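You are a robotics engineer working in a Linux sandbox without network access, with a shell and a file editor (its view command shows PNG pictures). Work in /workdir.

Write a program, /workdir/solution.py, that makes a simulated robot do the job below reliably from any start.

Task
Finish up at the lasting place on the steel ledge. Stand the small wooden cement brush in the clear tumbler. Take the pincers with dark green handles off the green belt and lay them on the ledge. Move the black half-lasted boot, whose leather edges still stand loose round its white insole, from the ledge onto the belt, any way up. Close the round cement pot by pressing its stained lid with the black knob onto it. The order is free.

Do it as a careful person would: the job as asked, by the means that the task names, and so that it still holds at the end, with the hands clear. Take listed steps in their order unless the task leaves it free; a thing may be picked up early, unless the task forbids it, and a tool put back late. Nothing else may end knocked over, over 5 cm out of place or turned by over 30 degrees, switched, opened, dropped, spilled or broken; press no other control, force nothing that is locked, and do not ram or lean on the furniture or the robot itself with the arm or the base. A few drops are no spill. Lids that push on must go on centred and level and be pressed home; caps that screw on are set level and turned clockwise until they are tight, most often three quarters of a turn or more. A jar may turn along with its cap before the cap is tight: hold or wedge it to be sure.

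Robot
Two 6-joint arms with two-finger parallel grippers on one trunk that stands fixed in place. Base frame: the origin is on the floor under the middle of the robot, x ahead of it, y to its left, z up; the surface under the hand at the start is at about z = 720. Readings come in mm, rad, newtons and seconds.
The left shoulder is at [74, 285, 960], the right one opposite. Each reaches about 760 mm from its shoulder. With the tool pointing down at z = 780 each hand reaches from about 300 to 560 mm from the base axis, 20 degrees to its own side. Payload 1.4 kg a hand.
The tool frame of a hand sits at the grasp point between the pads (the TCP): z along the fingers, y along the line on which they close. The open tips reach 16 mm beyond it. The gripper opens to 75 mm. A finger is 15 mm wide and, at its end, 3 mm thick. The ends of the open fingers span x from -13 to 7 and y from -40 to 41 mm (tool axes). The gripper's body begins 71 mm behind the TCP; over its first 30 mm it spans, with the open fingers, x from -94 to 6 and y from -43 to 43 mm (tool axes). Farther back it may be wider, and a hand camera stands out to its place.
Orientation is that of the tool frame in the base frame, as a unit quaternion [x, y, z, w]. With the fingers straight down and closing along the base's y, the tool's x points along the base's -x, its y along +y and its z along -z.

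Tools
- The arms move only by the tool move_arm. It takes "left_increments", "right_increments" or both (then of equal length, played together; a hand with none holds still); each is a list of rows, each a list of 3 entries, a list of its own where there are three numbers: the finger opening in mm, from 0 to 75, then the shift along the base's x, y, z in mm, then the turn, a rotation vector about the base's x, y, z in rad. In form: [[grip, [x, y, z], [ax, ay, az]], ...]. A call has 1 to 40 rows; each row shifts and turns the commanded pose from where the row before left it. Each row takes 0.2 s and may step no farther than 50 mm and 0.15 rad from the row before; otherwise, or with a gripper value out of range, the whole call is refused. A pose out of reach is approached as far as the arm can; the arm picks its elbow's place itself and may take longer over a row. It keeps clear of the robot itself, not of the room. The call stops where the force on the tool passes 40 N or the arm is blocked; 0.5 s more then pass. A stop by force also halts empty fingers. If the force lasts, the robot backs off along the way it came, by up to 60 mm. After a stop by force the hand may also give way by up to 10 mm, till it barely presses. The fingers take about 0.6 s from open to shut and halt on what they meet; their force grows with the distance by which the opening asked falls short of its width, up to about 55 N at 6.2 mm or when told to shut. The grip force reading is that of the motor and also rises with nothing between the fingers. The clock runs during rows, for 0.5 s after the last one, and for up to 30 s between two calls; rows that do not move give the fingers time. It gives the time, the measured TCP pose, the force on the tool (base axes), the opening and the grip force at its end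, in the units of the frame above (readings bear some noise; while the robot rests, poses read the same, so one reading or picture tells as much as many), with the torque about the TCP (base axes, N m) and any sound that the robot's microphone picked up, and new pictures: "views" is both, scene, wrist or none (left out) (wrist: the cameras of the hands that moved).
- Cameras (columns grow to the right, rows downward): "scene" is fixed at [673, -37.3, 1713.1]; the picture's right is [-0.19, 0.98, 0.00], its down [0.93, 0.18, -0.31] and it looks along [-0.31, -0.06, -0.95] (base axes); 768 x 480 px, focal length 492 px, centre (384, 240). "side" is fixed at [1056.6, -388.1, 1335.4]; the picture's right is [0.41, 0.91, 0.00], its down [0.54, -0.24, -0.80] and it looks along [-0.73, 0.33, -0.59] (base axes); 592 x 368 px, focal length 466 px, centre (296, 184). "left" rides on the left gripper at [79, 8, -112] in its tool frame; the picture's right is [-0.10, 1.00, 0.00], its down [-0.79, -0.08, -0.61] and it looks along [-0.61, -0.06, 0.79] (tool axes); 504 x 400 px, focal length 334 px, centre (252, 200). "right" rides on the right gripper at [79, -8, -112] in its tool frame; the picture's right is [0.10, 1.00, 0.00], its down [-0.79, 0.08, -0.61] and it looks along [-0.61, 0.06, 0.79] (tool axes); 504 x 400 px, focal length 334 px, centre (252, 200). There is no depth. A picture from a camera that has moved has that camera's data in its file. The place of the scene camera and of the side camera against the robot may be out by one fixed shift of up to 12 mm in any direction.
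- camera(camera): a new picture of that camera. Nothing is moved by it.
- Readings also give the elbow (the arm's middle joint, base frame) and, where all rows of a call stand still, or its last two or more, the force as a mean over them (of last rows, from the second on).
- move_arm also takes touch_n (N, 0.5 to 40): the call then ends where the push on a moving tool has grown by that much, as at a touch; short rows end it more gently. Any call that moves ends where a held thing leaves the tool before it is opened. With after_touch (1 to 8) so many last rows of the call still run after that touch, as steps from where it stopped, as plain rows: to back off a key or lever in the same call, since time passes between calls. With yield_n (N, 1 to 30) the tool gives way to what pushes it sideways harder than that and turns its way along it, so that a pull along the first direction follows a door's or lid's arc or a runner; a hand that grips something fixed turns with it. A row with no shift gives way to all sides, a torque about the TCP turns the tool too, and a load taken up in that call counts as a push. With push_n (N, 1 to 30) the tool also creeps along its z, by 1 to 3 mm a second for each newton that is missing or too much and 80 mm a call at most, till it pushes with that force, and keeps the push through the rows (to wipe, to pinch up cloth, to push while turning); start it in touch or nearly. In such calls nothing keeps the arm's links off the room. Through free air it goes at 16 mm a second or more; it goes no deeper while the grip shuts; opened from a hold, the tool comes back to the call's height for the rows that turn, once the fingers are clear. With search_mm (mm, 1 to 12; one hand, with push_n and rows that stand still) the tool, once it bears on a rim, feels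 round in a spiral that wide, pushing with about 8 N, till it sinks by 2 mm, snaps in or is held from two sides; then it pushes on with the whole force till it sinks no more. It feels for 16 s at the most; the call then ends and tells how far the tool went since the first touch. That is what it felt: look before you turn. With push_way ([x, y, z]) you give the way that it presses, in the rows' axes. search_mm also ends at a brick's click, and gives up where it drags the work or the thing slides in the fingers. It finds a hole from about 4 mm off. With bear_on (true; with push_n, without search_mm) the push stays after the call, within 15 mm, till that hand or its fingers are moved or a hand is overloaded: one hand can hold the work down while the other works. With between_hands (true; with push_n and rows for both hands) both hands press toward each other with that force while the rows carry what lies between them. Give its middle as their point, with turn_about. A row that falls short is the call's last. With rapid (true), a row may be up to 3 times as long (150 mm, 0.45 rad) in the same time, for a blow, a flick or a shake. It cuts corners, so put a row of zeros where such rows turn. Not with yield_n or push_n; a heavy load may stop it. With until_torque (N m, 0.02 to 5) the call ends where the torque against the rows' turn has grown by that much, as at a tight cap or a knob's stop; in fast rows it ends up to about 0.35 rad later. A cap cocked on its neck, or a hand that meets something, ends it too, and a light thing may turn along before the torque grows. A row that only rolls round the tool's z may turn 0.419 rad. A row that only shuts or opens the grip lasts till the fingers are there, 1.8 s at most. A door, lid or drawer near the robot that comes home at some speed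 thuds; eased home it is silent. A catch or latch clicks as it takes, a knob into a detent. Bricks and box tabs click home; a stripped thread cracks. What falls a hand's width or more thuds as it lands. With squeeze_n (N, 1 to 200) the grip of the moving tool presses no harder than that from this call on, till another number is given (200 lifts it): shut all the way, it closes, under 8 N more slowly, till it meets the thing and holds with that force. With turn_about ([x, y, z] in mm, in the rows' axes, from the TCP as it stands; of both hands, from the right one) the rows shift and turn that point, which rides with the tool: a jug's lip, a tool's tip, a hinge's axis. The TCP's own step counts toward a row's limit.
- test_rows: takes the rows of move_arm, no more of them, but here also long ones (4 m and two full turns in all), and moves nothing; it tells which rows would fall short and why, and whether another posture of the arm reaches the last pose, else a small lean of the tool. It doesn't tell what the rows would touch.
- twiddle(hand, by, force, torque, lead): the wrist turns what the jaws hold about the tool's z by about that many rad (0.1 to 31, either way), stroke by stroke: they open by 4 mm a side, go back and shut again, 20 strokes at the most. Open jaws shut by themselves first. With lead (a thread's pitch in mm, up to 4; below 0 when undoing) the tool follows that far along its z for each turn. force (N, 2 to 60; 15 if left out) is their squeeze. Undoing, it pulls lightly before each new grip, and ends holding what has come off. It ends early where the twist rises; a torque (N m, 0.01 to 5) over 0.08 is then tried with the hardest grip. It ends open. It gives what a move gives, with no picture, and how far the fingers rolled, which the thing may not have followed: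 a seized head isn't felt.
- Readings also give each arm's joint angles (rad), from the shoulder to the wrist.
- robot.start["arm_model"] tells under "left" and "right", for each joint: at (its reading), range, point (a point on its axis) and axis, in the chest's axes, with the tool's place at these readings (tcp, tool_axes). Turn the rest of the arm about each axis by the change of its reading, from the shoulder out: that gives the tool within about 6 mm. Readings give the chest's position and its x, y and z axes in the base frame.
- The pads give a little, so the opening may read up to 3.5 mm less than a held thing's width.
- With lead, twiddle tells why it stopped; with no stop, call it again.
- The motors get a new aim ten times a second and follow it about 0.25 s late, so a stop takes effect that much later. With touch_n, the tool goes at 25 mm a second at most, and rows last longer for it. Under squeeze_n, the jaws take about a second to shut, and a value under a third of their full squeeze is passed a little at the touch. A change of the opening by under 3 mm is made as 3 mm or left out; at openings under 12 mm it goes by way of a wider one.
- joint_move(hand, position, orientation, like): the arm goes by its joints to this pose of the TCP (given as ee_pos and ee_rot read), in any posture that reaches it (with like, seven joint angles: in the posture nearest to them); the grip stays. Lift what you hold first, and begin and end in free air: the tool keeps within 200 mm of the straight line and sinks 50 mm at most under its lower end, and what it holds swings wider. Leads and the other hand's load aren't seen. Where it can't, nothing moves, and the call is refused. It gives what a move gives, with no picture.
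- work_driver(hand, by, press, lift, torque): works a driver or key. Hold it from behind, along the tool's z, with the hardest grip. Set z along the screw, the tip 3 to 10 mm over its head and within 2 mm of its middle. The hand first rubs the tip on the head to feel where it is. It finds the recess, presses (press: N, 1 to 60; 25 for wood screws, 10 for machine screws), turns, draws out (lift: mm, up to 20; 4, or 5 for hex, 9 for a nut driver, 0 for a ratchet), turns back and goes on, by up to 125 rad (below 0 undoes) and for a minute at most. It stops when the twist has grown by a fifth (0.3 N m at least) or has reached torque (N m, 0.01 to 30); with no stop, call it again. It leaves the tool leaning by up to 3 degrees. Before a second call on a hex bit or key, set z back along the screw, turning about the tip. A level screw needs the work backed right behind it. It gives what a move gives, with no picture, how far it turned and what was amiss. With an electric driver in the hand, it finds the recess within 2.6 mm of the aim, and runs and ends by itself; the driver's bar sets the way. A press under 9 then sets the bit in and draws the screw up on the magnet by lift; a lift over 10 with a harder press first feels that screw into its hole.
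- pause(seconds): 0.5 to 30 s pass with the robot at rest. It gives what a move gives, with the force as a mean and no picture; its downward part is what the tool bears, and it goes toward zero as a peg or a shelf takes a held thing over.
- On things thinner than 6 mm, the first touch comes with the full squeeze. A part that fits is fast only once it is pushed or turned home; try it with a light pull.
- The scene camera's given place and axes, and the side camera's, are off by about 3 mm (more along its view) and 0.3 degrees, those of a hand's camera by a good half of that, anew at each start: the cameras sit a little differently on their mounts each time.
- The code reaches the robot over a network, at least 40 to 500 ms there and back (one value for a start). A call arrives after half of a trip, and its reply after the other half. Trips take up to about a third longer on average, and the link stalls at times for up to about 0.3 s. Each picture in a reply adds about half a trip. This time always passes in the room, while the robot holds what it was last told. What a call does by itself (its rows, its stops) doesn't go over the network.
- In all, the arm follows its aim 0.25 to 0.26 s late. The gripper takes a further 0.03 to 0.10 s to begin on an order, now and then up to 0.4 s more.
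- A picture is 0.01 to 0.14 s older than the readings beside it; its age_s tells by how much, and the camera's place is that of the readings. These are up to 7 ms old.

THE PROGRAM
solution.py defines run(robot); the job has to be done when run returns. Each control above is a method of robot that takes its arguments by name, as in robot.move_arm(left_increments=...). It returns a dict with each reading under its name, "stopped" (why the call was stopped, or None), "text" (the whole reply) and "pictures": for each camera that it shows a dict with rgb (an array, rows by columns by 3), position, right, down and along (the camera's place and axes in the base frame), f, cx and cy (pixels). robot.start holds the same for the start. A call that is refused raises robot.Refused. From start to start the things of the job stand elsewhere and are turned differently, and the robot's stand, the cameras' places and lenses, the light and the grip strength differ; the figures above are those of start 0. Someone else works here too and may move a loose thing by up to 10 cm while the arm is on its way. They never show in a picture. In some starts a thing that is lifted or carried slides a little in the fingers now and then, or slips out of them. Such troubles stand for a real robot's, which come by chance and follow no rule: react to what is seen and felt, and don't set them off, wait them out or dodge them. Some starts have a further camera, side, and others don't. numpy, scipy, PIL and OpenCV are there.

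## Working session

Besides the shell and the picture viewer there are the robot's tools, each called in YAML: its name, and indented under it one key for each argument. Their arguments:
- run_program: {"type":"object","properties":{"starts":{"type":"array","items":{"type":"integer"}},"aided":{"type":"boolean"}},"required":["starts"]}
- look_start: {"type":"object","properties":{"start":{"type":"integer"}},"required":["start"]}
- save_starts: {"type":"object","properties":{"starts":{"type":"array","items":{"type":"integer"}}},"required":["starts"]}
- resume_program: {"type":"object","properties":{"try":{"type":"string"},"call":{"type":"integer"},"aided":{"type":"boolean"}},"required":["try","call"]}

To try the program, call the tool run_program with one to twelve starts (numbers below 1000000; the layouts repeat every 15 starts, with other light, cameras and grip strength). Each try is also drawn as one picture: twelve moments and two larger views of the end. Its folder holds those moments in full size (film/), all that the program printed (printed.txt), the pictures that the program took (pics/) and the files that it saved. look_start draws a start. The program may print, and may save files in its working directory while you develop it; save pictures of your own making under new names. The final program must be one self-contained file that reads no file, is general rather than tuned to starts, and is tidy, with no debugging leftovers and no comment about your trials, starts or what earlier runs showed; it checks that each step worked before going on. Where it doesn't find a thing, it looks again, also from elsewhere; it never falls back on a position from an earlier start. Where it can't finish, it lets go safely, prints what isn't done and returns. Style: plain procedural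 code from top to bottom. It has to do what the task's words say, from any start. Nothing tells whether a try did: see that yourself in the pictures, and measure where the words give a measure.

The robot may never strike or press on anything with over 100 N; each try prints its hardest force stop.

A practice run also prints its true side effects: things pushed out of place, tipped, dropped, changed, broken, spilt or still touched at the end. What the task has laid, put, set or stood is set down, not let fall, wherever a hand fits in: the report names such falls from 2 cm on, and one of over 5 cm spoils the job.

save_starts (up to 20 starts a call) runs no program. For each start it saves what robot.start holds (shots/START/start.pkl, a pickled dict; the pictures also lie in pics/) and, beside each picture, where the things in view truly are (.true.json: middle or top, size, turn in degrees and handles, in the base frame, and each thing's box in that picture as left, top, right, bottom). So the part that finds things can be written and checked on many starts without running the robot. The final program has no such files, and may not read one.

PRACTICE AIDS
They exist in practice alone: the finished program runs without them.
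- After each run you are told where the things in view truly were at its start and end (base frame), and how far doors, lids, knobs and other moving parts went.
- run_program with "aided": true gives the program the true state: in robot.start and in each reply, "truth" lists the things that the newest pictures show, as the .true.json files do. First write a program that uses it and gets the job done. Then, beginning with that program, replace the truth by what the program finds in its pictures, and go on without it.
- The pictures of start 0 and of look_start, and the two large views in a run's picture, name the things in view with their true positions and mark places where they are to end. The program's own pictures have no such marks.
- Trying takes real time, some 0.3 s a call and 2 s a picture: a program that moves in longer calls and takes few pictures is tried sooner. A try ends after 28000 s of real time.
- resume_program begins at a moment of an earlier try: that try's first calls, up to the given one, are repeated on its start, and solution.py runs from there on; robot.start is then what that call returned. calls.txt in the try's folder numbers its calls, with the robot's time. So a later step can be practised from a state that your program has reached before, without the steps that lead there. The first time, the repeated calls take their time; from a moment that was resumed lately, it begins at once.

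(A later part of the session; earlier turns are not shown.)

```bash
        shares = np.linspace(0, 1, int((length + 900 * arch) / step) + 3)[1:]
        rise = np.clip(np.minimum(shares, 1 - shares) * (2 + length / (450 * arch + 1)), 0, 1) if arch else 0 * shares
        along = np.clip(shares * (1 + 0.8 * arch) - 0.4 * arch, 0, 1)
        path = start + along[:, None] * (goal - start) + arch * rise[:, None] * [0, -1, 0, 1, 0, 0]
        path[:-1] = np.clip(path[:-1], arm["range"][:, 0] + 0.04, arm["range"][:, 1] - 0.04)
        needs = np.minimum(15, np.minimum(ends[0] + 300 * shares, ends[1] + 300 * (1 - shares)) - 8)
        if all(clearance(arm, q, heights, points) > need for q, need in zip(path, needs)):
            return path, arch
    return None, np.inf


def travel(robot, arm, p, rot, heights):
    """Go to a true pose by a clear way."""
    goal = reach(arm, p, rot, 0.05)
    path = None if goal is None else route(arm, arm["q"], goal, heights, 22.0 if len(arm["load"]) else 36.0)[0]
    if path is None:
        raise Trouble("there is no clear way")
    follow(robot, arm, path)
E
cat > p5_task.py <<'E'


# ---------------------------------------------------------------- getting ready

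PARKED = {"left": (np.array([170.0, 560.0, 980.0]), attitude(1.1)),
          "right": (np.array([200.0, -560.0, 980.0]), attitude(-1.0))}
# Poses from which the hand's camera sees much of the belt: x beyond the ledge's edge, y, z and the attitude.
CALIBRATION_POSES = [((30, -320, 920), (0, 0.25)), ((10, -260, 890), (0.1, 0.3, 0, 0.3)), ((160, -300, 890), (0, 0.75)),
                     ((170, -330, 880), (0, 0.8, 0, 1.4)), ((120, -330, 840), (0, 0.45, 0, 1.2)),
                     ((100, -60, 900), (0.6, 0.8, 0, -1.4)), ((-20, -100, 900), (0.6, 0.25, 0, -1.0)),
                     ((0, -330, 930), (0, 0.1))]


def look(robot, arm):
    take_readings(arm, robot.pause(seconds=0.5))
    return hand_view(robot, arm)


def get_ready(robot, site):
    """Park both arms, find the ledge, and learn where the right hand truly is from the belt's grain."""
    arm, unknown = site["arm"], np.full(MAP_GRID[3:], 870, np.float32)
    for each in (make_arm(robot.start, "left"), arm):
        travel(robot, each, *PARKED[each["hand"]], unknown)
    scene = scene_view(robot, 3)
    site["edge"], chart = find_ledge_edge(scene), belt_grain(scene)
    take_stock(site, scene)
    for (x, y, z), angles in CALIBRATION_POSES * 2:
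        pose = (np.array([np.polyval(site["edge"], y) + x, y, z]), attitude(*angles))
        if len(arm["sightings"]) < 7 and feasible(arm, [pose], height_map(site, margin=30) + 25, 75):
            travel(robot, arm, *pose, height_map(site, margin=30) + 25)
            sight_belt(arm, look(robot, arm), chart)
    if len(arm["sightings"]) < 3:
        raise Trouble("the hand's camera cannot be matched to the belt")


# ---------------------------------------------------------------- taking stock

NAMES = ("pot", "lid", "tumbler", "brush", "pincers", "boot")


def on_ledge(site, points, margin):
    across = past_edge(site["edge"], points)
    return (across < -margin) & (across > margin - LEDGE_WIDTH)


def recognise(site, view, things):
    """Add what a view shows, of the things not yet found, to things."""
    edge, last = site["edge"], site["last"]
    bench = np.array([np.polyval(edge, -150) + 90, -150.0, 0.0])

    def ring(name, z, admit):
        def allowed(places):
            return admit(places) & np.all([np.linalg.norm((places - wrong)[..., :2], axis=-1) > 15
                                           for wrong in site["mistaken"] + [np.zeros(3)]], 0)
        return find_round(view, edge, name, bench, 510, z, allowed)

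    def standing(places):
        return on_ledge(site, places, 20)

    def keep(name, found, least, **facts):
        if found["score"] > least:
            things.setdefault(name, dict(found, **facts))

    if "pot" not in things or "lid" not in things:
        pot = ring("pot", POT_RIM_Z, standing)
        loose = ring("lid", BELT_Z + LID_HEIGHT + 1, lambda places: past_edge(edge, places) > -LEDGE_WIDTH)
        capping = ring("lid", POT_RIM_Z + LID_HEIGHT - LID_SINK / 2, standing)
        if capping["score"] > loose["score"] - 0.1 and pot["score"] < 0.5 and "pot" not in things:
            keep("lid", capping, 0.35, radius=46, top=815.0, on_pot=True)
            keep("pot", capping, 0.35, radius=42, top=POT_RIM_Z, at=at_height(capping["at"][None], POT_RIM_Z)[0])
        else:
            keep("lid", loose, 0.45, radius=46, top=755.0, on_pot=False)
            keep("pot", pot, 0.45, radius=42, top=POT_RIM_Z)
    if "tumbler" not in things:
        pot_at = things["pot"]["at"] if "pot" in things else np.zeros(3)
        found = ring("tumbler", TUMBLER_RIM_Z,
                     lambda places: standing(places) & (np.linalg.norm((places - pot_at)[..., :2], axis=-1) > 75))
        keep("tumbler", found, 0.42, radius=40, top=TUMBLER_RIM_Z)
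    if "brush" not in things and "tumbler" in things:
        found = find_standing_brush(view, edge, things["tumbler"]["at"])
        keep("brush", found, 0.55, radius=55, top=905.0, yaw=0.0, at=(found["at"] + things["tumbler"]["at"]) / 2)
    if "brush" not in things:
        keep("brush", find_flat(view, edge, "brush", bench, 440), 0.22, top=730.0)
    if "pincers" not in things:
        found = find_flat(view, edge, "pincers", bench, 400)
        keep("pincers", found, max(0.15, 0.35 * found["seen"]), top=739.0)
    if "boot" not in things:
        near = last["boot"]["at"] if "boot" in last else bench - [230, 80, 0]
        found = find_flat(view, edge, "boot", near, 135 if "boot" in last else 170)
        keep("boot", found, 0.45, top=803.0)


def take_stock(site, scene):
    site["things"] = {}
    recognise(site, scene, site["things"])
    site["strangers"] = map_strangers(scene, site["edge"], site["things"])
    site["last"].update(site["things"])


def hover_pose(arm, point, heights, height):
    """A pose from which the hand's camera looks down on a point."""
    bearing = np.arctan2(*(point - arm["points"][0])[1::-1])
    for out, back in product(np.arange(0.0, 1.0, 0.1), (height, height + 60)):
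        rot = attitude(bearing, out)
        pose = (point - back * rot[:, 2], rot)
        if feasible(arm, [pose], heights + 20, 75):
            return pose
    return None


def survey(robot, site):
    """With the arm out of the way, find all things; look for missing ones with the hand's camera."""
    arm = site["arm"]
    travel(robot, arm, *PARKED["right"], height_map(site))
    scene = scene_view(robot, 2)
    take_stock(site, scene)
    spots = [site["last"][name]["at"] for name in NAMES if name in site["last"] and name not in site["things"]]
    spots += [[np.polyval(site["edge"], y) + x, y, LEDGE_Z] for x, y in product((-130, 40, 190), (-450, -270, -90, 90))]
    for spot in spots:
        if len(site["things"]) == len(NAMES):
            break
        heights = np.maximum(height_map(site), 815)
        pose = hover_pose(arm, np.array([spot[0], spot[1], 770.0]), heights, 160)
        if pose:
            travel(robot, arm, *pose, heights)
            recognise(site, look(robot, arm), site["things"])
    site["strangers"] = map_strangers(scene, site["edge"], site["things"])
    site["last"].update(site["things"])


def check_place(site, view, name, slack):
    """Refine a thing's place from a close view; it must lie within slack of where it was."""
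    thing = site["things"][name]
    if "shape" in thing:
        swing = 0.0 if name == "boot" else 0.1
        found = find_flat(view, site["edge"], name, thing["at"], slack + 15, thing["yaw"], swing, [thing["shape"]])
    else:
        found = find_round(view, site["edge"], name, thing["at"], slack + 15, thing["at"][2])
    shift = np.linalg.norm((found["at"] - thing["at"])[:2])
    if found["score"] < 0.35 * max(found["seen"], 0.12) or shift > slack:
        raise Trouble("the %s is not where it was seen" % name)
    if name == "pot":
        found["at"] = fit_ring(view, found["at"], np.eye(3), POT_EDGES, [1, 1, 0, 0, 0])[0]
    if name == "lid":
        found["at"] = fit_ring(view, found["at"], np.eye(3), LID_EDGES, [1, 1, 1] + [thing["on_pot"]] * 2)[0]
    thing.update(at=found["at"], yaw=found["yaw"])
    return thing


def inspect(robot, site, name):
    """Confirm the pot's or the tumbler's place from above."""
    arm, thing, heights = site["arm"], site["things"][name], height_map(site)
    pose = hover_pose(arm, thing["at"], heights, 100)
    if not pose:
        raise Trouble("the %s is out of reach" % name)
    travel(robot, arm, *pose, heights)
    check_place(site, look(robot, arm), name, 28)


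# ---------------------------------------------------------------- picking up and setting down

PAD = np.array([-5.0, 0.0, 9.0])


def grasps(point, opening, twists, outs, sides, floor=None):
    """Ways to take a point (in the thing's frame), the most upright first; with floor, the tips reach down to it."""
    tips = np.array([(x, y * (opening / 2 + 3), 16) for x in (-13, 2) for y in (1, -1)])
    ways = []
    for twist, out, side in product(twists, outs, sides):
        rot = about_z(twist) @ turn([side, 0, 0]) @ attitude(0, out)
        tcp = np.array(point, float) - rot @ PAD
        if floor is not None:
            tcp[2] = floor - (tips @ rot.T)[:, 2].min()
        skew = abs(wrap(2 * (twist - twists[0])) / 2)
        ways.append({"tcp": tcp, "rot": rot, "opening": opening, "touch": floor is not None,
                     "cost": abs(out - outs[0]) + 2.5 * abs(side) + 1.5 * skew})
    return sorted(ways, key=lambda way: way["cost"])


def grasp_pose(thing, way, back=0.0, up=0.0):
    """The tool's pose for a grasp, drawn back along the fingers or raised."""
    spin = about_z(thing["yaw"])
    return thing["at"] + spin @ (way["tcp"] - back * way["rot"][:, 2]) + up * UP, spin @ way["rot"]


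def usable(site, name, ways, rise):
    """Those ways to grasp a thing, and raise it, for which there is reach and room."""
    thing, heights = site["things"][name], height_map(site, name, 5)
    for way in ways:
        poses = [grasp_pose(thing, way), grasp_pose(thing, way, back=STANDOFFS[name][0]), grasp_pose(thing, way, up=rise)]
        if feasible(site["arm"], poses, heights, way["opening"]):
            yield way


STANDOFFS = {"lid": (90, 35), "brush": (90, 35), "pincers": (90, 35), "boot": (125, 70)}


def pick(robot, site, name, way, widths):
    """Come down on a thing, looking at it on the way, and shut the fingers; widths: what they then should read."""
    arm, thing = site["arm"], site["things"][name]
    high, low = STANDOFFS[name]
    arm["grip"] = way["opening"]
    travel(robot, arm, *grasp_pose(thing, way, back=high), height_map(site))
    check_place(site, look(robot, arm), name, 28)
    go(robot, arm, *grasp_pose(thing, way, back=low))
    settle(robot, arm, *grasp_pose(thing, way, back=low), within=2.5, tries=2)
    check_place(site, look(robot, arm), name, 10)
    go(robot, arm, *grasp_pose(thing, way, back=12), step=8, touch_n=20)
    settle(robot, arm, *grasp_pose(thing, way, back=12), within=1.5, tries=3)
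    go(robot, arm, *grasp_pose(thing, way, up=-4 * way["touch"]), step=4)
    if not way["touch"]:
        settle(robot, arm, *grasp_pose(thing, way), within=1.5, tries=2)
    grip(robot, arm, 0, 6)
    p, rot = where(arm)
    arm["load"] = (at_height(outline(thing), thing["at"][2] - FOOT_DEPTH[name]) - p) @ rot
    site["held"] = {"name": name, "thing": site["things"].pop(name), "way": way, "widths": widths, "pose": (p, rot)}
    check_grip(site)


FOOT_DEPTH = {"lid": LID_HEIGHT, "brush": 4.5, "pincers": 10.0, "boot": 40.0}


def check_grip(site):
    held = site["held"]
    if not held["widths"][0] < site["arm"]["width"] < held["widths"][1]:
        raise Trouble("the %s is not in the fingers as it should be" % held["name"])


def raise_load(robot, site, rise):
    arm = site["arm"]
    p, rot = site["held"]["pose"]
    go(robot, arm, p + rise * UP, rot, step=7, keep_lead=False)
    settle(robot, arm, p + rise * UP, rot, within=6, tries=2)
    check_grip(site)


def held_pose(site, at, yaw, up=0.0):
    """The tool's pose that brings the held thing to a place and yaw."""
    thing, (p, rot) = site["held"]["thing"], site["held"]["pose"]
    spin = about_z(yaw - thing["yaw"])
    return at + spin @ (p - thing["at"]) + up * UP, spin @ rot


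def back_off(robot, arm, distance):
    """Draw the hand back along its fingers, as far of the distance as it can go."""
    p, rot = where(arm)
    for share, way in product((1.0, 0.6, 0.3), (-rot[:, 2], UP)):
        if line(arm, arm["q"], p + share * distance * way, rot, 12):
            go(robot, arm, p + share * distance * way, rot, step=12, keep_lead=False, may_stop=True)
            return


def release(robot, site, opening, at=None, yaw=None):
    """Open the fingers and draw back; the thing is then taken to lie at the given place."""
    arm, held = site["arm"], site["held"]
    grip(robot, arm, opening)
    site["held"], arm["load"] = None, np.zeros((0, 3))
    if at is not None:
        site["things"][held["name"]] = site["last"][held["name"]] = dict(held["thing"], at=at, yaw=yaw)
    back_off(robot, arm, STANDOFFS[held["name"]][0])


def set_down(robot, site, at, yaw):
    """From just above, lower the held thing till it rests at a place, and let go."""
    arm = site["arm"]
    go(robot, arm, *held_pose(site, at, yaw, 10), step=6)
    settle(robot, arm, *held_pose(site, at, yaw, 10), within=3, tries=2)
    go(robot, arm, *held_pose(site, at, yaw, -4), step=3, may_stop=True)
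    release(robot, site, min(site["held"]["way"]["opening"], arm["width"] + 24), at, yaw)


def free_places(site, name, middles, yaws, fits, heights):
    """Places and yaws at which a thing's footprint is free and fits(points) holds all over it."""
    local = outline(dict(site["things"][name], at=np.zeros(3), yaw=0.0))[::3]
    local = np.vstack([local, local * 0.5])
    for yaw in yaws:
        points = middles[:, None] + local @ about_z(yaw).T
        good = np.all(fits(points) & (height_under(heights, points) <= LEDGE_Z), 1)
        for middle in middles[good]:
            yield np.array([*middle[:2], floor_at(site["edge"], middle) + FOOT_DEPTH[name]]), yaw


def carry(robot, site, name, ways, widths, places, rise=45):
    """Move a thing to the best of the places, given as (cost, place, yaw), that goes with a grasp."""
    arm, thing, heights = site["arm"], site["things"][name], height_map(site, name)
    places = sorted(places, key=lambda place: place[0])
    for way in usable(site, name, ways, rise):
        p, rot = grasp_pose(thing, way)
        laden = dict(arm, width=widths[1], grip=0, load=(at_height(outline(thing), BELT_Z) - p) @ rot)
        start, options = reach(arm, p + rise * UP, rot), []
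        for cost, at, yaw in places[:600]:
            poses = [grasp_pose({"at": at, "yaw": yaw}, way, *offset) for offset in ((0, rise), (0, 0), (60, 0))]
            if len(options) < 25 and feasible(arm, poses, heights, way["opening"]):
                options.append((cost + 700 * route(laden, start, reach(arm, *poses[0]), heights, 30)[1], at, yaw))
        cost, at, yaw = min(options, key=lambda option: option[0], default=(np.inf, None, None))
        if cost < np.inf:
            pick(robot, site, name, way, widths)
            raise_load(robot, site, rise)
            travel(robot, arm, *held_pose(site, at, yaw, rise), heights)
            check_grip(site)
            set_down(robot, site, at, yaw)
            return True
    return False


def bench_places(site, across, along):
    return np.array([(np.polyval(site["edge"], y) + x, y, 0.0) for x, y in product(across, along)])


def let_go_safely(robot, site):
    """After trouble: put back what is still held, or just open the fingers, and get the hand clear."""
    arm, held = site["arm"], site["held"]
    if held and held["widths"][0] < arm["width"] and held["name"] != "boot":
        at, yaw = held["thing"]["at"], held["thing"]["yaw"]
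        if np.linalg.norm(where(arm)[0] - held["pose"][0]) > 60:
            travel(robot, arm, *held_pose(site, at, yaw, 45), height_map(site))
        set_down(robot, site, at, yaw)
    elif held:
        p, rot = where(arm)
        if held["name"] == "boot" and arm["width"] > 5:
            go(robot, arm, [p[0], p[1], held["pose"][0][2] - 4], rot, step=4, keep_lead=False, may_stop=True)
        release(robot, site, held["way"]["opening"])
    else:
        back_off(robot, arm, 50)
E
cat > p6_jobs.py <<'E'


# ---------------------------------------------------------------- the lid

def lid_in_hand(site, view, centre, axes):
    """The lid's top, in tool axes, refined from a view; its outline is then marked as hiding what lies behind."""
    p, rot = where(site["arm"])
    middle, lean, strength = fit_ring(view, p + rot @ centre, rot @ axes, LID_EDGES, [1] * 5)
    if strength < 0.3:
        raise Trouble("the lid has shifted in the fingers")
    rim = 48 * circle(24) @ lean.T + middle
    hide(view, np.vstack([rim, rim - (LID_HEIGHT + 1) * lean[:, 2]]))
    return (middle - p) @ rot, rot.T @ lean


def over_pot(pot, centre, axes, rot, gap):
    """The tool's pose, turned as little as may be from rot, that holds the lid level and gap above the pot's rim."""
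    rot = turn(np.cross(rot @ axes[:, 2], UP)) @ rot
    return np.array([pot[0], pot[1], POT_RIM_Z + LID_HEIGHT + gap]) - rot @ centre, rot


def press_lid(robot, site, pose):
    """Lower the centred lid onto the pot, press it home and take the pressure off again."""
    arm, (p, rot) = site["arm"], pose
    for depth in np.arange(-2.0, 30.0, 3.0):
        go(robot, arm, [p[0], p[1], max(where(arm)[0][2] - 3, p[2] - depth)], rot, step=2)
        if arm["force"][2] > 7:
            break
    probe('contact', robot, site, p)
    for _ in range(8):
        if arm["force"][2] > 30:
            break
        z = where(arm)[0][2] - np.clip((33 - arm["force"][2]) / 2.5, 2, 6)
        go(robot, arm, [p[0], p[1], z], rot, step=1.5, may_stop=True)
    take_readings(arm, robot.pause(seconds=1.0))
    probe('pressed', robot, site, p)
    ease_off(robot, arm)


def ease_off(robot, arm):
    """Draw the command back until the tool hardly presses."""
    for _ in range(4):
        if arm["force"][2] < 5:
            break
        lead = arm["aim"][0] - arm["read"][0]
        twist = turn_of(arm["aim"][1] @ arm["read"][1].T)
        play(robot, arm, [(arm["read"][0] + share * lead, turn(share * twist) @ arm["read"][1]) for share in (0.7, 0.45, 0.2)])


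def lid_is_fast(robot, site, centre, axes):
    """Pull lightly: a lid that is home brings the pot along, so the pot's wall stays put in the hand's picture."""
    arm = site["arm"]
    before, (p, rot) = look(robot, arm), where(arm)
    wall = p + rot @ centre + np.vstack([41 * circle(40) - depth * UP for depth in range(8, 70, 6)])
    lid_in_hand(site, before, centre, axes)
    region = dict(before, clear=np.ones_like(before["clear"]))
    hide(region, wall)
    region = before["clear"] & ~region["clear"]
    go(robot, arm, p + 12 * UP, rot, step=4)
    settle(robot, arm, p + 12 * UP, rot, within=3, tries=3)
    pair = [np.log(view["rgb"].mean(2) + 20) for view in (before, look(robot, arm))]
    slopes = [np.stack(np.gradient(blur(image, 1.5)))[:, region].ravel() for image in pair]
    alike = np.corrcoef(*slopes)[0, 1]
    probe('pull %.2f' % alike, robot, site, p)
    if alike > 0.7:
        go(robot, arm, p + 3 * UP, rot, step=3)
        go(robot, arm, p - UP, rot, step=2)
    return alike > 0.7


def close_pot(robot, site):
    arm, things = site["arm"], site["things"]
    if not things["lid"]["on_pot"]:
        inspect(robot, site, "pot")
    lid, pot, heights = things["lid"], things["pot"], height_map(site, "lid")
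    bearings = [np.arctan2(*(thing["at"] - arm["points"][0])[1::-1]) for thing in (lid, pot)]
    ways = grasps((0, 0, KNOB_HEIGHT - 2), 48, bearings[0] + np.array([0, 0.5, -0.5]), np.arange(0.1, 0.8, 0.07), [0])
    for way, swing in product(usable(site, "lid", ways, 60), bearings[1] - bearings[0] + np.array([0, 0.5, -0.5, 1, -1])):
        if feasible(arm, [grasp_pose({"at": pot["at"], "yaw": swing}, way, up=up) for up in (10, 75)], heights, 48):
            break
    else:
        raise Trouble("the lid cannot be brought to the pot")
    pick(robot, site, "lid", way, (17, 28))
    p, rot = site["held"]["pose"]
    centre, axes = (lid["at"] - p) @ rot * [1, 0, 1], rot.T
    centre, axes = lid_in_hand(site, look(robot, arm), centre, axes)
    raise_load(robot, site, 60)
    centre, axes = lid_in_hand(site, look(robot, arm), centre, axes)
    rot = about_z(swing) @ rot
    travel(robot, arm, *over_pot(pot["at"], centre, axes, rot, 55), heights)
    for _ in range(4):
        for gap, slack in ((55, 14), (38, 8)):
            settle(robot, arm, *over_pot(pot["at"], centre, axes, rot, gap), within=2)
            view = look(robot, arm)
            check_grip(site)
            centre, axes = lid_in_hand(site, view, centre, axes)
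            probe('gap %d' % gap, robot, site, view)
            check_place(site, view, "pot", slack)
        go(robot, arm, *over_pot(pot["at"], centre, axes, rot, 8), step=6)
        settle(robot, arm, *over_pot(pot["at"], centre, axes, rot, 6), within=0.7, tries=6)
        probe('over', robot, site, None)
        press_lid(robot, site, over_pot(pot["at"], centre, axes, rot, 0))
        if lid_is_fast(robot, site, centre, axes):
            site["pressed"] = True
            lid.update(top=815.0, on_pot=True)
            release(robot, site, 48, pot["at"] + 5 * UP, 0.0)
            return
    raise Trouble("the lid does not go home")


# ---------------------------------------------------------------- the brush

def into_tumbler(tumbler, foot, slant, bearing, ahead, up):
    """The tool's pose that holds the brush leaning a little along the bearing, its foot ahead of the tumbler's axis."""
    rot = attitude(bearing, np.pi / 2 - slant - 0.19)
    return np.array([tumbler[0], tumbler[1], TUMBLER_FLOOR_Z + up]) + ahead * heading(bearing) - rot @ foot, rot


def stand_brush(robot, site):
    arm, things = site["arm"], site["things"]
    inspect(robot, site, "tumbler")
    brush, tumbler = things["brush"], things["tumbler"]
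    ways = grasps((-52, 0, 0), 28, [np.pi], (-0.55, -0.45), (0, 0.1, -0.1, 0.2, -0.2, 0.3, -0.3), -MIDDLE_HEIGHT["brush"])
    way = next(usable(site, "brush", ways, 50), None)
    if way is None:
        return turn_brush(robot, site)
    pick(robot, site, "brush", way, (4, 12))
    p, rot = site["held"]["pose"]
    along = heading(brush["yaw"]) @ rot
    foot, slant = (brush["at"] + 85 * heading(brush["yaw"]) - p) @ rot * [1, 0, 1], np.arctan2(along[2], along[0])
    raise_load(robot, site, 50)
    radial = np.arctan2(*(tumbler["at"] - arm["points"][0])[1::-1])
    for bearing in radial + np.array([0.2, 0.35, 0, 0.5, -0.2, 0.7, -0.4, 0.9]):
        poses = [into_tumbler(tumbler["at"], foot, slant, bearing, *step) for step in ((-5, 110), (-5, 20), (16, -8))]
        poses.append((poses[-1][0] - 70 * poses[-1][1][:, 2], poses[-1][1]))
        if feasible(arm, poses, height_map(site) + 10, 30):
            break
    else:
        raise Trouble("the tumbler is out of reach")
    travel(robot, arm, *poses[0], height_map(site))
    settle(robot, arm, *poses[0], within=3)
    check_grip(site)
    probe('above', robot, site, None)
    try:
        go(robot, arm, *into_tumbler(tumbler["at"], foot, slant, bearing, -5, 20), step=7)
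        view = look(robot, arm)
        probe('inside', robot, site, view)
        check_place(site, view, "tumbler", 16)
    except Trouble:
        go(robot, arm, *poses[0], step=10, may_stop=True)
        raise
    settle(robot, arm, *into_tumbler(tumbler["at"], foot, slant, bearing, 13, 16), within=2, tries=3)
    go(robot, arm, *into_tumbler(tumbler["at"], foot, slant, bearing, 13, 9), step=3)
    lag = 0.0
    for _ in range(7):
        z = where(arm)[0][2]
        nudge(robot, arm, -3 * UP, 2)
        lag = max(0.0, lag + 3 - (z - where(arm)[0][2]))
        probe('lag %.1f' % lag, robot, site, None)
        if lag > 6:
            nudge(robot, arm, (lag - 1) * UP)
            break
    release(robot, site, 30)
    found = find_standing_brush(look(robot, arm), site["edge"], tumbler["at"])
    probe('stood %.2f %.0f' % (found["score"], np.degrees(found["lean"])), robot, site, None)
    things["brush"] = {"at": (found["at"] + tumbler["at"]) / 2, "radius": 55, "top": 905.0}
    back_off(robot, arm, 40)


def turn_brush(robot, site):
    """Lay the brush where, and the way round that, it can be taken for standing."""
    ways = grasps((10, 0, 0), 28, (0, np.pi, 0.3, -0.3, np.pi + 0.3, np.pi - 0.3), (0, 0.2, -0.2, 0.4, 0.6, 0.75),
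                  (0, 0.15, -0.15, 0.3, -0.3), -MIDDLE_HEIGHT["brush"])
    middles = bench_places(site, range(40, 130, 15), range(-480, -150, 20))
    places = free_places(site, "brush", middles, np.pi / 2 + np.array([0, -0.3, -0.6, -np.pi, 0.3 - np.pi]),
                         lambda points: past_edge(site["edge"], points) > 20, height_map(site, "brush", 40))
    places = [(np.linalg.norm(at[:2] - [450, -300]) + 50 * abs(yaw - np.pi / 2), at, yaw) for at, yaw in places]
    if not carry(robot, site, "brush", ways, (4, 12), places):
        raise Trouble("the brush is out of reach")


# ---------------------------------------------------------------- the pincers

def move_pincers(robot, site, places):
    twists = [flip + skew for flip in (0, np.pi) for skew in (0, 0.15, -0.15, 0.3, -0.3)]
    ways = grasps((0, 0, 0), 75, twists, (0, 0.1, -0.1, 0.2, -0.2, 0.3, -0.3, 0.4, -0.4, 0.5, 0.6, 0.7, 0.8),
                  (0, 0.06, -0.06), -MIDDLE_HEIGHT["pincers"])
    if not carry(robot, site, "pincers", ways, (28, 56), places):
        raise Trouble("the pincers are out of reach")


def lay_pincers(robot, site):
    pincers = site["things"]["pincers"]
    middles = bench_places(site, range(-150, -60, 15), range(-400, 200, 20))
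    places = free_places(site, "pincers", middles, np.arange(24) * np.pi / 12,
                         lambda points: on_ledge(site, points, 18), height_map(site, "pincers", 30))
    move_pincers(robot, site, [(0.4 * np.linalg.norm(at - pincers["at"]) + 20 * abs(wrap(yaw - pincers["yaw"]))
                                + abs(past_edge(site["edge"], at) + 108), at, yaw) for at, yaw in places])


def clear_pincers_away(robot, site, sweep):
    """Lay the pincers on the belt beside the boot's way."""
    pincers, heights = site["things"]["pincers"], height_map(site, "pincers", 25)
    stamp(heights, np.vstack([sweep + 35 * corner for corner in circle(8)]), 800)
    middles = bench_places(site, range(60, 240, 20), range(-560, 0, 20))
    places = free_places(site, "pincers", middles, np.arange(24) * np.pi / 12,
                         lambda points: past_edge(site["edge"], points) > 15, heights)
    move_pincers(robot, site, [(np.linalg.norm(at[:2] - [480, -400]) + 20 * abs(wrap(yaw - pincers["yaw"])), at, yaw)
                               for at, yaw in places])


# ---------------------------------------------------------------- the boot

def boot_way(site, without):
    """A grasp of the toe and two straight legs that slide the boot onto the belt past everything, or None."""
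    boot, things = site["things"]["boot"], {name: thing for name, thing in site["things"].items() if name != without}
    heights, rim = height_map(dict(site, things=things), "boot", 12), outline(boot)
    taken = height_under(heights, rim) > LEDGE_Z
    ways = grasps((5, 0, -14), 66, (0, np.pi), (0, 0.15, -0.15, 0.3), (0, 0.1, -0.1, 0.2, -0.2))
    ways = list(usable(site, "boot", ways, 20))
    legs = product((0, -20, 20, -50, 50, -90, 90), (0, -20, 20, -50, 50, -90, 90, -140), (45, 30, 18))
    for first, last, beyond in sorted(legs, key=lambda leg: abs(leg[0]) + abs(leg[1]) + (45 - leg[2])):
        shifts = np.array([[0, first, 0], [beyond - past_edge(site["edge"], rim + [0, last, 0]).min(), last, 0]])
        steps = np.vstack([np.linspace([0, 0, 0], shifts[0], 6), np.linspace(*shifts, 20)])
        blocked = height_under(heights, rim + steps[:, None]) > LEDGE_Z
        if not blocked[:, ~taken].any() and not blocked[-8:].any():
            for way in ways:
                poses = [grasp_pose(dict(boot, at=boot["at"] + step), way, up=10) for step in steps[::5]]
                if feasible(site["arm"], poses, heights, 45):
                    return way, shifts, (rim + steps[::5, None]).reshape(-1, 3)
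    return None


def slide_boot(robot, site):
    arm, boot = site["arm"], site["things"]["boot"]
    plan = boot_way(site, None)
    if not plan:
        plan = boot_way(site, "pincers")
        if not plan:
            raise Trouble("there is no room for the boot on the belt")
        return clear_pincers_away(robot, site, plan[2])
    pick(robot, site, "boot", plan[0], (28, 52))
    raise_load(robot, site, 14)
    for shift in plan[1]:
        go(robot, arm, *held_pose(site, boot["at"] + shift, boot["yaw"], 14), step=10)
        site["last"]["boot"] = dict(boot, at=boot["at"] + shift)
        check_grip(site)
    probe('dragged', robot, site, None)
    set_down(robot, site, boot["at"] + plan[1][-1] + (BELT_Z - LEDGE_Z) * UP, boot["yaw"])


# ---------------------------------------------------------------- the job

def undone(site):
    """The parts of the job that the last survey does not show done: (words, what does it, things needed)."""
    things, parts = site["things"], []
    if not (site["pressed"] and "lid" in things and things["lid"]["on_pot"]):
        parts.append(("closing the cement pot", close_pot, ("lid", "pot")))
    if "brush" not in things or "shape" in things["brush"]:
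        parts.append(("standing the brush in the tumbler", stand_brush, ("brush", "tumbler")))
    if "boot" not in things or past_edge(site["edge"], outline(things["boot"])).min() < 0:
        parts.append(("moving the boot onto the belt", slide_boot, ("boot",)))
    if "pincers" not in things or not on_ledge(site, outline(things["pincers"]), 0).all():
        parts.append(("laying the pincers on the ledge", lay_pincers, ("pincers",)))
    return parts


def run(robot):
    site = {"arm": make_arm(robot.start, "right"), "things": {}, "last": {}, "mistaken": [],
            "held": None, "pressed": False}
    tries = {}
    get_ready(robot, site)
    while True:
        survey(robot, site)
        probe('survey', robot, site, None)
        parts = [part for part in undone(site) if tries.get(part[0], 0) < 6 and set(part[2]) <= set(site["things"])]
        if not parts:
            break
        words, do, _ = parts[0]
        tries[words] = tries.get(words, 0) + 1
        try:
            do(robot, site)
        except Trouble as trouble:
            print("Trouble in %s: %s" % (words, trouble))
            let_go_safely(robot, site)
    left = [part[0] for part in undone(site)]
    print("Not done: " + "; ".join(left) if left else "All done.")
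E
cat > dbg.py <<'E'


import pickle,traceback
np.set_printoptions(suppress=True,precision=1,linewidth=200)
class Rec:
    def __init__(s,robot): s.robot=robot;s.start=robot.start;s.Refused=robot.Refused;s.log=[('start',{},robot.start)];s.T={};s.notes=open('notes.txt','w')
    def __getattr__(s,n):
        def f(**k):
            r=getattr(s.robot,n)(**k);s.log.append((n,k,r))
            for t in r.get('truth') or []: s.T[t['name']]=t
            return r
        return f
TN={'lid':'cement pot lid','pot':'cement pot','tumbler':'tumbler','brush':'cement brush','pincers':'lasting pincers','boot':'half-lasted boot'}
def probe(tag,robot,site,x):
    arm=site['arm'];p,R=where(arm);o=f"{len(robot.log)-1} {tag} p{p} F{arm['force'][2]:.0f} w{arm['width']}"
    if tag=='survey': o=f"{len(robot.log)-1} t{[r['time'] for n,k,r in robot.log if 'time' in r][-1]} survey "+' '.join(f"{n[:3]}{t['at'][:2].round().astype(int).tolist()}{t['score']:.2f}" for n,t in site['things'].items())
    elif 'truth' in robot.start and not (tag.startswith('gap') or tag=='inside'):
        robot.camera(camera='scene');robot.camera(camera='right');h=site['held']['name'] if site['held'] else 'brush';t=robot.T[TN[h]];c=np.array(t['centre'])
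        if h in('lid','brush'): c[:2]-=robot.T[TN['pot' if h=='lid' else 'tumbler']]['centre'][:2]
        o+=f" true{c} tilt{t['tilt']}"
    elif isinstance(x,dict):
        n='pot' if tag[0]=='g' else 'tumbler';t=site['things'][n];f=find_round(x,site['edge'],n,t['at'],25,t['at'][2]);o+=f" {n} d{(f['at']-t['at'])[:2]} {f['score']:.2f}/{f['seen']:.2f}"
    print(o,file=robot.notes,flush=True)
    pickle.dump(site,open(f'site{len(robot.log)-1}.pkl','wb')) if tag=='survey' else 0
_run=run
def run(robot):
    robot=Rec(robot)
    try: _run(robot)
    finally: pickle.dump(robot.log,open('log.pkl','wb'))
E
cat > mk.sh <<'E'
cd /workdir/dev
if [ "$1" = final ]; then cat p[0-9]_*.py | grep -v '^ *probe(' > ../solution.py; else cat p[0-9]_*.py dbg.py $1 > ../solution.py; fi
python -m py_compile ../solution.py
E
sh mk.sh; cat > /tmp/v.py <<'E'
exec(open('/workdir/dev/off.py').read())
D=data();ims=[]
for run in('010_start6','010_start9','010_start12','010_start17'):
    d=D[run];sc=d['scene'];site={'arm':d['arm'],'things':{},'last':{},'mistaken':[],'edge':find_ledge_edge(sc),'held':None,'pressed':False}
    t=time.time();take_stock(site,sc);print({n:round(float(t['score']),2) for n,t in site['things'].items()},round(time.time()-t,1))
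    t=time.time();a=boot_way(site,None);b=boot_way(site,'pincers');print(a and a[1],b and (b[1].tolist(),b[0]['cost']),round(time.time()-t,1))
    ims.append((height_map(site)-700)*1.7)
save(ims,4)
E
python /tmp/v.py
```

```text
{'lid': 0.83, 'pot': 0.75, 'tumbler': 0.78, 'brush': 0.55, 'pincers': 0.64, 'boot': 0.83} 4.8
None None 0.3
{'lid': 0.79, 'pot': 0.75, 'tumbler': 0.87, 'brush': 0.6, 'pincers': 0.64, 'boot': 0.81} 4.7
None None 0.3
{'lid': 0.82, 'pot': 0.75, 'tumbler': 0.83, 'brush': 0.4, 'pincers': 0.65, 'boot': 0.82} 4.7
None None 0.3
{'lid': 0.76, 'pot': 0.71, 'tumbler': 0.81, 'brush': 0.56, 'pincers': 0.64, 'boot': 0.8} 4.7
None None 0.3
```

```bash
cd /workdir/dev && cat mk.sh && wc -l p*.py dbg.py && cat p1_core.py
```

```text
cd /workdir/dev
if [ "$1" = final ]; then cat p[0-9]_*.py | grep -v '^ *probe(' > ../solution.py; else cat p[0-9]_*.py dbg.py $1 > ../solution.py; fi
python -m py_compile ../solution.py
  241 p1_core.py
  183 p2_calib.py
  182 p3_see.py
  113 p4_plan.py
  324 p5_task.py
  287 p6_jobs.py
   29 dbg.py
 1359 total
from itertools import product

import cv2
import numpy as np
from scipy.optimize import least_squares, minimize
from scipy.spatial.transform import Rotation

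BELT_Z = 716.0
LEDGE_Z = 720.0
LEDGE_WIDTH = 223.0
POT_RIM_Z = 782.0
TUMBLER_RIM_Z = 812.0
TUMBLER_FLOOR_Z = 732.0
UP = np.array([0.0, 0.0, 1.0])
DOWN = np.diag([-1.0, 1.0, -1.0])
JOINTS = [0, 1, 3, 4, 5, 6]
# Likely size of an arm's errors: joint zeros, tool turn, tool shift, base shift, sag of three joints.
ERROR_SPREAD = np.r_[np.radians([0.7, 1, 2, 5, 2, 3]), np.radians([0.3] * 3), [2] * 3, [15] * 3, np.radians([1, 1.5, 2])]

# Outlines from above, in mm: (stuff, stroke width or 0 for a polygon, points).
# The brush's x runs to its bristles, the boot's to its toe, the pincers' from their balance point to their jaws.
BRUSH = [("wood", 0, [(-85, -4.5), (37, -4.5), (37, 4.5), (-85, 4.5)]),
         ("steel", 0, [(37, -8), (57, -8), (57, 8), (37, 8)]),
         ("wood", 0, [(57, -9), (85, -9), (85, 9), (57, 9)])]
BOOT = [("bulk", 0, [(44, 0), (37, -14), (0, -19), (-198, -19), (-203, 10), (-191, 70), (-191, 124), (-76, 124),
                      (-82, 85), (-76, 62), (-62, 48), (-38, 33), (-10, 23), (33, 15)]),
        ("steel", 0, [(-12, -18), (-20, -38), (-168, -38), (-175, -18)])]


def pincers_shape(spread, flip):
    """The pincers with their handles spread by an angle; flip -1 turns them over."""
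    parts = [("steel", 6, 1, [(-10, -5), (-55, -15)]), ("solid", 10, 1, [(-60, -16), (-108, -22), (-162, -21)]),
             ("steel", 9, 1, [(-168, -21), (-184, -20)]),
             ("steel", 6, -1, [(-10, 5), (-55, 15)]), ("solid", 10, -1, [(-60, 16), (-106, 21), (-158, 21)]),
             ("steel", 22, 0, [(0, 0), (22, 0)]), ("steel", 20, 0, [(26, -2), (44, -14)]),
             ("steel", 0, 0, [(-1, -12), (18, -15), (15, -37), (-4, -34)])]
    shape = []
    for stuff, width, side, points in parts:
        c, s = np.cos(side * spread / 2), np.sin(side * spread / 2)
        shape.append((stuff, width, np.array(points) @ [[c, s], [-s, c]] * [1, flip] + [62, 0]))
    return shape


SHAPES = {"brush": [BRUSH], "boot": [BOOT],
          "pincers": [pincers_shape(spread, flip) for spread in (0.0, 0.23) for flip in (1, -1)]}
MIDDLE_HEIGHT = {"brush": 4.5, "pincers": 10.0, "boot": 40.0}
RING_RADIUS = {"lid": 45.8, "pot": 40.5, "tumbler": 38.8}
POT_EDGES = [(38.8, 1), (41.6, 0)]
LID_EDGES = [(46.0, 0)]
LID_HEIGHT = 12.0  # of its flat top; the knob's head is centred KNOB_HEIGHT above that
KNOB_HEIGHT = 17.0
LID_SINK = 7.0  # how far its skirt goes down over the pot
# The least and the most of a ring's inside that each kind of stuff may cover.
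ENCLOSED = {"lid": {"wood": (0.1, 0.7), "black": (0.0, 0.4)}, "pot": {"black": (0.7, 1.0)},
            "tumbler": {"wood": (0.0, 0.35), "black": (0.0, 0.75)}}


# ---------------------------------------------------------------- geometry

def turn(vector):
    return cv2.Rodrigues(np.array(vector, float))[0]


def turn_of(matrix):
    return Rotation.from_matrix(matrix).as_rotvec()


def about_z(angle):
    return turn([0.0, 0.0, angle])


def heading(angle):
    return np.array([np.cos(angle), np.sin(angle), 0.0])


def wrap(angle):
    return (angle + np.pi) % (2 * np.pi) - np.pi


def attitude(yaw, out=0.0, side=0.0, roll=0.0):
    """Tool pointing down, rolled, then leaning to the left of and out along the heading yaw."""
    return about_z(yaw) @ turn([0, -out, 0]) @ turn([side, 0, 0]) @ about_z(roll) @ DOWN


# ---------------------------------------------------------------- arm model

def make_arm(start, hand):
    model = start["arm_model"][hand]
    chest = np.array(start["chest position"])
    axes = np.array(model["axis"], float)[JOINTS]
    arm = {"hand": hand,
           "at": np.array(model["at"])[JOINTS],
           "range": np.array(model["range"])[JOINTS],
           "points": np.array(model["point"])[JOINTS] + chest,
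           "axes": axes / np.linalg.norm(axes, axis=1)[:, None],
           "tcp": np.array(model["tcp"]) + chest,
           "tool": Rotation.from_matrix(np.array(model["tool_axes"]).T).as_matrix(),
           "error": np.zeros(len(ERROR_SPREAD)), "sightings": [], "grip": 75.0, "load": np.zeros((0, 3))}
    take_readings(arm, start)
    arm["aim"] = arm["read"]
    return arm


def forward(arm, q, error=None):
    """TCP, tool axes, joint points and joint axes: as read, or with the errors as they truly are."""
    rot, shift, points, axes = np.eye(3), np.zeros(3), [], []
    if error is not None:
        lean = np.cumsum(q[1:4])
        levers = np.array([0.66, 0.63, 0.35]) * np.sin(lean - [0, 0.24, 0])
        q, shift = q + error[:6], error[12:15]
        q[1:4] += error[15:18] * np.cumsum(levers[::-1])[::-1]
    for point, axis, angle in zip(arm["points"], arm["axes"], q - arm["at"]):
        points.append(rot @ point + shift)
        axes.append(rot @ axis)
        step = turn(axis * angle)
        shift = shift + rot @ (point - step @ point)
        rot = rot @ step
    tcp, tool = rot @ arm["tcp"] + shift, rot @ arm["tool"]
    if error is not None:
        tcp, tool = tcp + tool @ error[9:12], tool @ turn(error[6:9])
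    return tcp, tool, np.array(points), np.array(axes)


def inverse(arm, p, rot, q, error, margin=0.04):
    """Joint angles near q that reach the pose, or None."""
    low, high = arm["range"][:, 0] + margin, arm["range"][:, 1] - margin
    low[2] = 0.45
    last = np.inf
    for i in range(40):
        p_now, rot_now, points, axes = forward(arm, q, error)
        miss = np.r_[p - p_now, 200 * cv2.Rodrigues(rot @ rot_now.T)[0].ravel()]
        size = np.linalg.norm(miss)
        if size < 0.05:
            return q
        if i > 6 and size > 0.98 * last:
            break
        last = size
        jac = np.c_[np.cross(axes, p_now - points), 200 * axes].T
        step = np.linalg.solve(jac.T @ jac + 10 * np.eye(6), jac.T @ miss)
        q = np.clip(q + step * min(1.0, 0.5 / np.abs(step).max()), low, high)
    return None


def reach(arm, p, rot, margin=0.1):
    """Joint angles for a true pose, in the elbow-up posture, or None."""
    base = arm["points"][0]
    wrist = p - 240 * rot[:, 2] - 44 * rot[:, 0]
    swing = np.arctan2(wrist[1] - base[1], wrist[0] - base[0]) * arm["axes"][0, 2]
    return inverse(arm, np.array(p, float), rot, np.array([swing, 0.6, 1.5, 0.8, 1.57, 0.0]), arm["error"], margin)


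def take_readings(arm, reply):
    hand = arm["hand"]
    arm["read"] = (np.array(reply[hand + "_ee_pos"]), Rotation.from_quat(reply[hand + "_ee_rot"]).as_matrix())
    rough = np.array(reply[hand + "_joint angles"])[JOINTS]
    fine = inverse(arm, *arm["read"], rough, None, -0.1)
    arm["q"] = rough if fine is None else fine
    arm["width"] = reply[hand + "_width"]
    arm["force"] = np.array(reply[hand + "_contact_force"])


def where(arm):
    """The true TCP and tool axes."""
    return forward(arm, arm["q"], arm["error"])[:2]


# ---------------------------------------------------------------- moving

class Trouble(Exception):
    """A step cannot go on as planned."""


def play(robot, arm, poses, may_stop=False, **options):
    """Run the commanded pose through the given poses (in the readings' terms), one a row."""
    rows, (p, rot) = [], arm["aim"]
    for p_next, rot_next in poses:
        shift, twist = p_next - p, turn_of(rot_next @ rot.T)
        parts = int(max(np.linalg.norm(shift) / 48, np.linalg.norm(twist) / 0.145)) + 1
        rows += [[float(arm["grip"]), (shift / parts).tolist(), (twist / parts).tolist()]] * parts
        p, rot = p_next, rot_next
    for first in range(0, len(rows), 40):
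        reply = robot.move_arm(**{arm["hand"] + "_increments": rows[first:first + 40]}, **options)
        take_readings(arm, reply)
        if reply["stopped"]:
            break
    astray = np.linalg.norm(p - arm["read"][0]) > 60 or np.linalg.norm(turn_of(rot @ arm["read"][1].T)) > 0.2
    arm["aim"] = arm["read"] if reply["stopped"] or astray or "out of reach" in reply["text"] else (p, rot)
    if reply["stopped"] and not may_stop:
        raise Trouble("the arm stopped: " + str(reply["stopped"]))
    return reply


def line(arm, q, p, rot, step):
    """Joint angles along the straight way from q to a true pose, or None."""
    p0, rot0 = forward(arm, q, arm["error"])[:2]
    twist = turn_of(rot @ rot0.T)
    count = int(max(np.linalg.norm(p - p0), 280 * np.linalg.norm(twist)) / step) + 1
    path = []
    for share in np.arange(1, count + 1) / count:
        q = inverse(arm, p0 + share * (p - p0), turn(share * twist) @ rot0, q, arm["error"])
        if q is None:
            return None
        path.append(q)
    return path


def follow(robot, arm, path, keep_lead=False, **options):
    """Move through joint angles; keep_lead keeps the command's present lead over the reading."""
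    lead, lead_rot = np.zeros(3), np.eye(3)
    if keep_lead:
        lead, lead_rot = arm["aim"][0] - arm["read"][0], arm["aim"][1] @ arm["read"][1].T
    poses = [forward(arm, q)[:2] for q in path]
    return play(robot, arm, [(p + lead, lead_rot @ rot) for p, rot in poses], **options)


def go(robot, arm, p, rot, step=15.0, keep_lead=True, **options):
    """Move straight to a true pose."""
    path = line(arm, arm["q"], np.array(p, float), rot, step)
    if path is None:
        raise Trouble("a pose is out of reach")
    return follow(robot, arm, path, keep_lead, **options)


def settle(robot, arm, p, rot, within=1.0, tries=5):
    """In free air, work the joints' friction off until the tool rests at the pose."""
    for _ in range(tries):
        p_now, rot_now = where(arm)
        if np.linalg.norm(p - p_now) < within and np.linalg.norm(turn_of(rot @ rot_now.T)) < 0.012 * within:
            break
        go(robot, arm, p, rot)


def nudge(robot, arm, shift, rows=3, **options):
    """Shift the command, whether or not the tool can follow."""
    p, rot = arm["aim"]
    return play(robot, arm, [(p + np.multiply(shift, row / rows), rot) for row in range(1, rows + 1)], **options)


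def grip(robot, arm, opening, rows=4):
    arm["grip"] = opening
    play(robot, arm, [arm["aim"]] * rows, may_stop=True)
```

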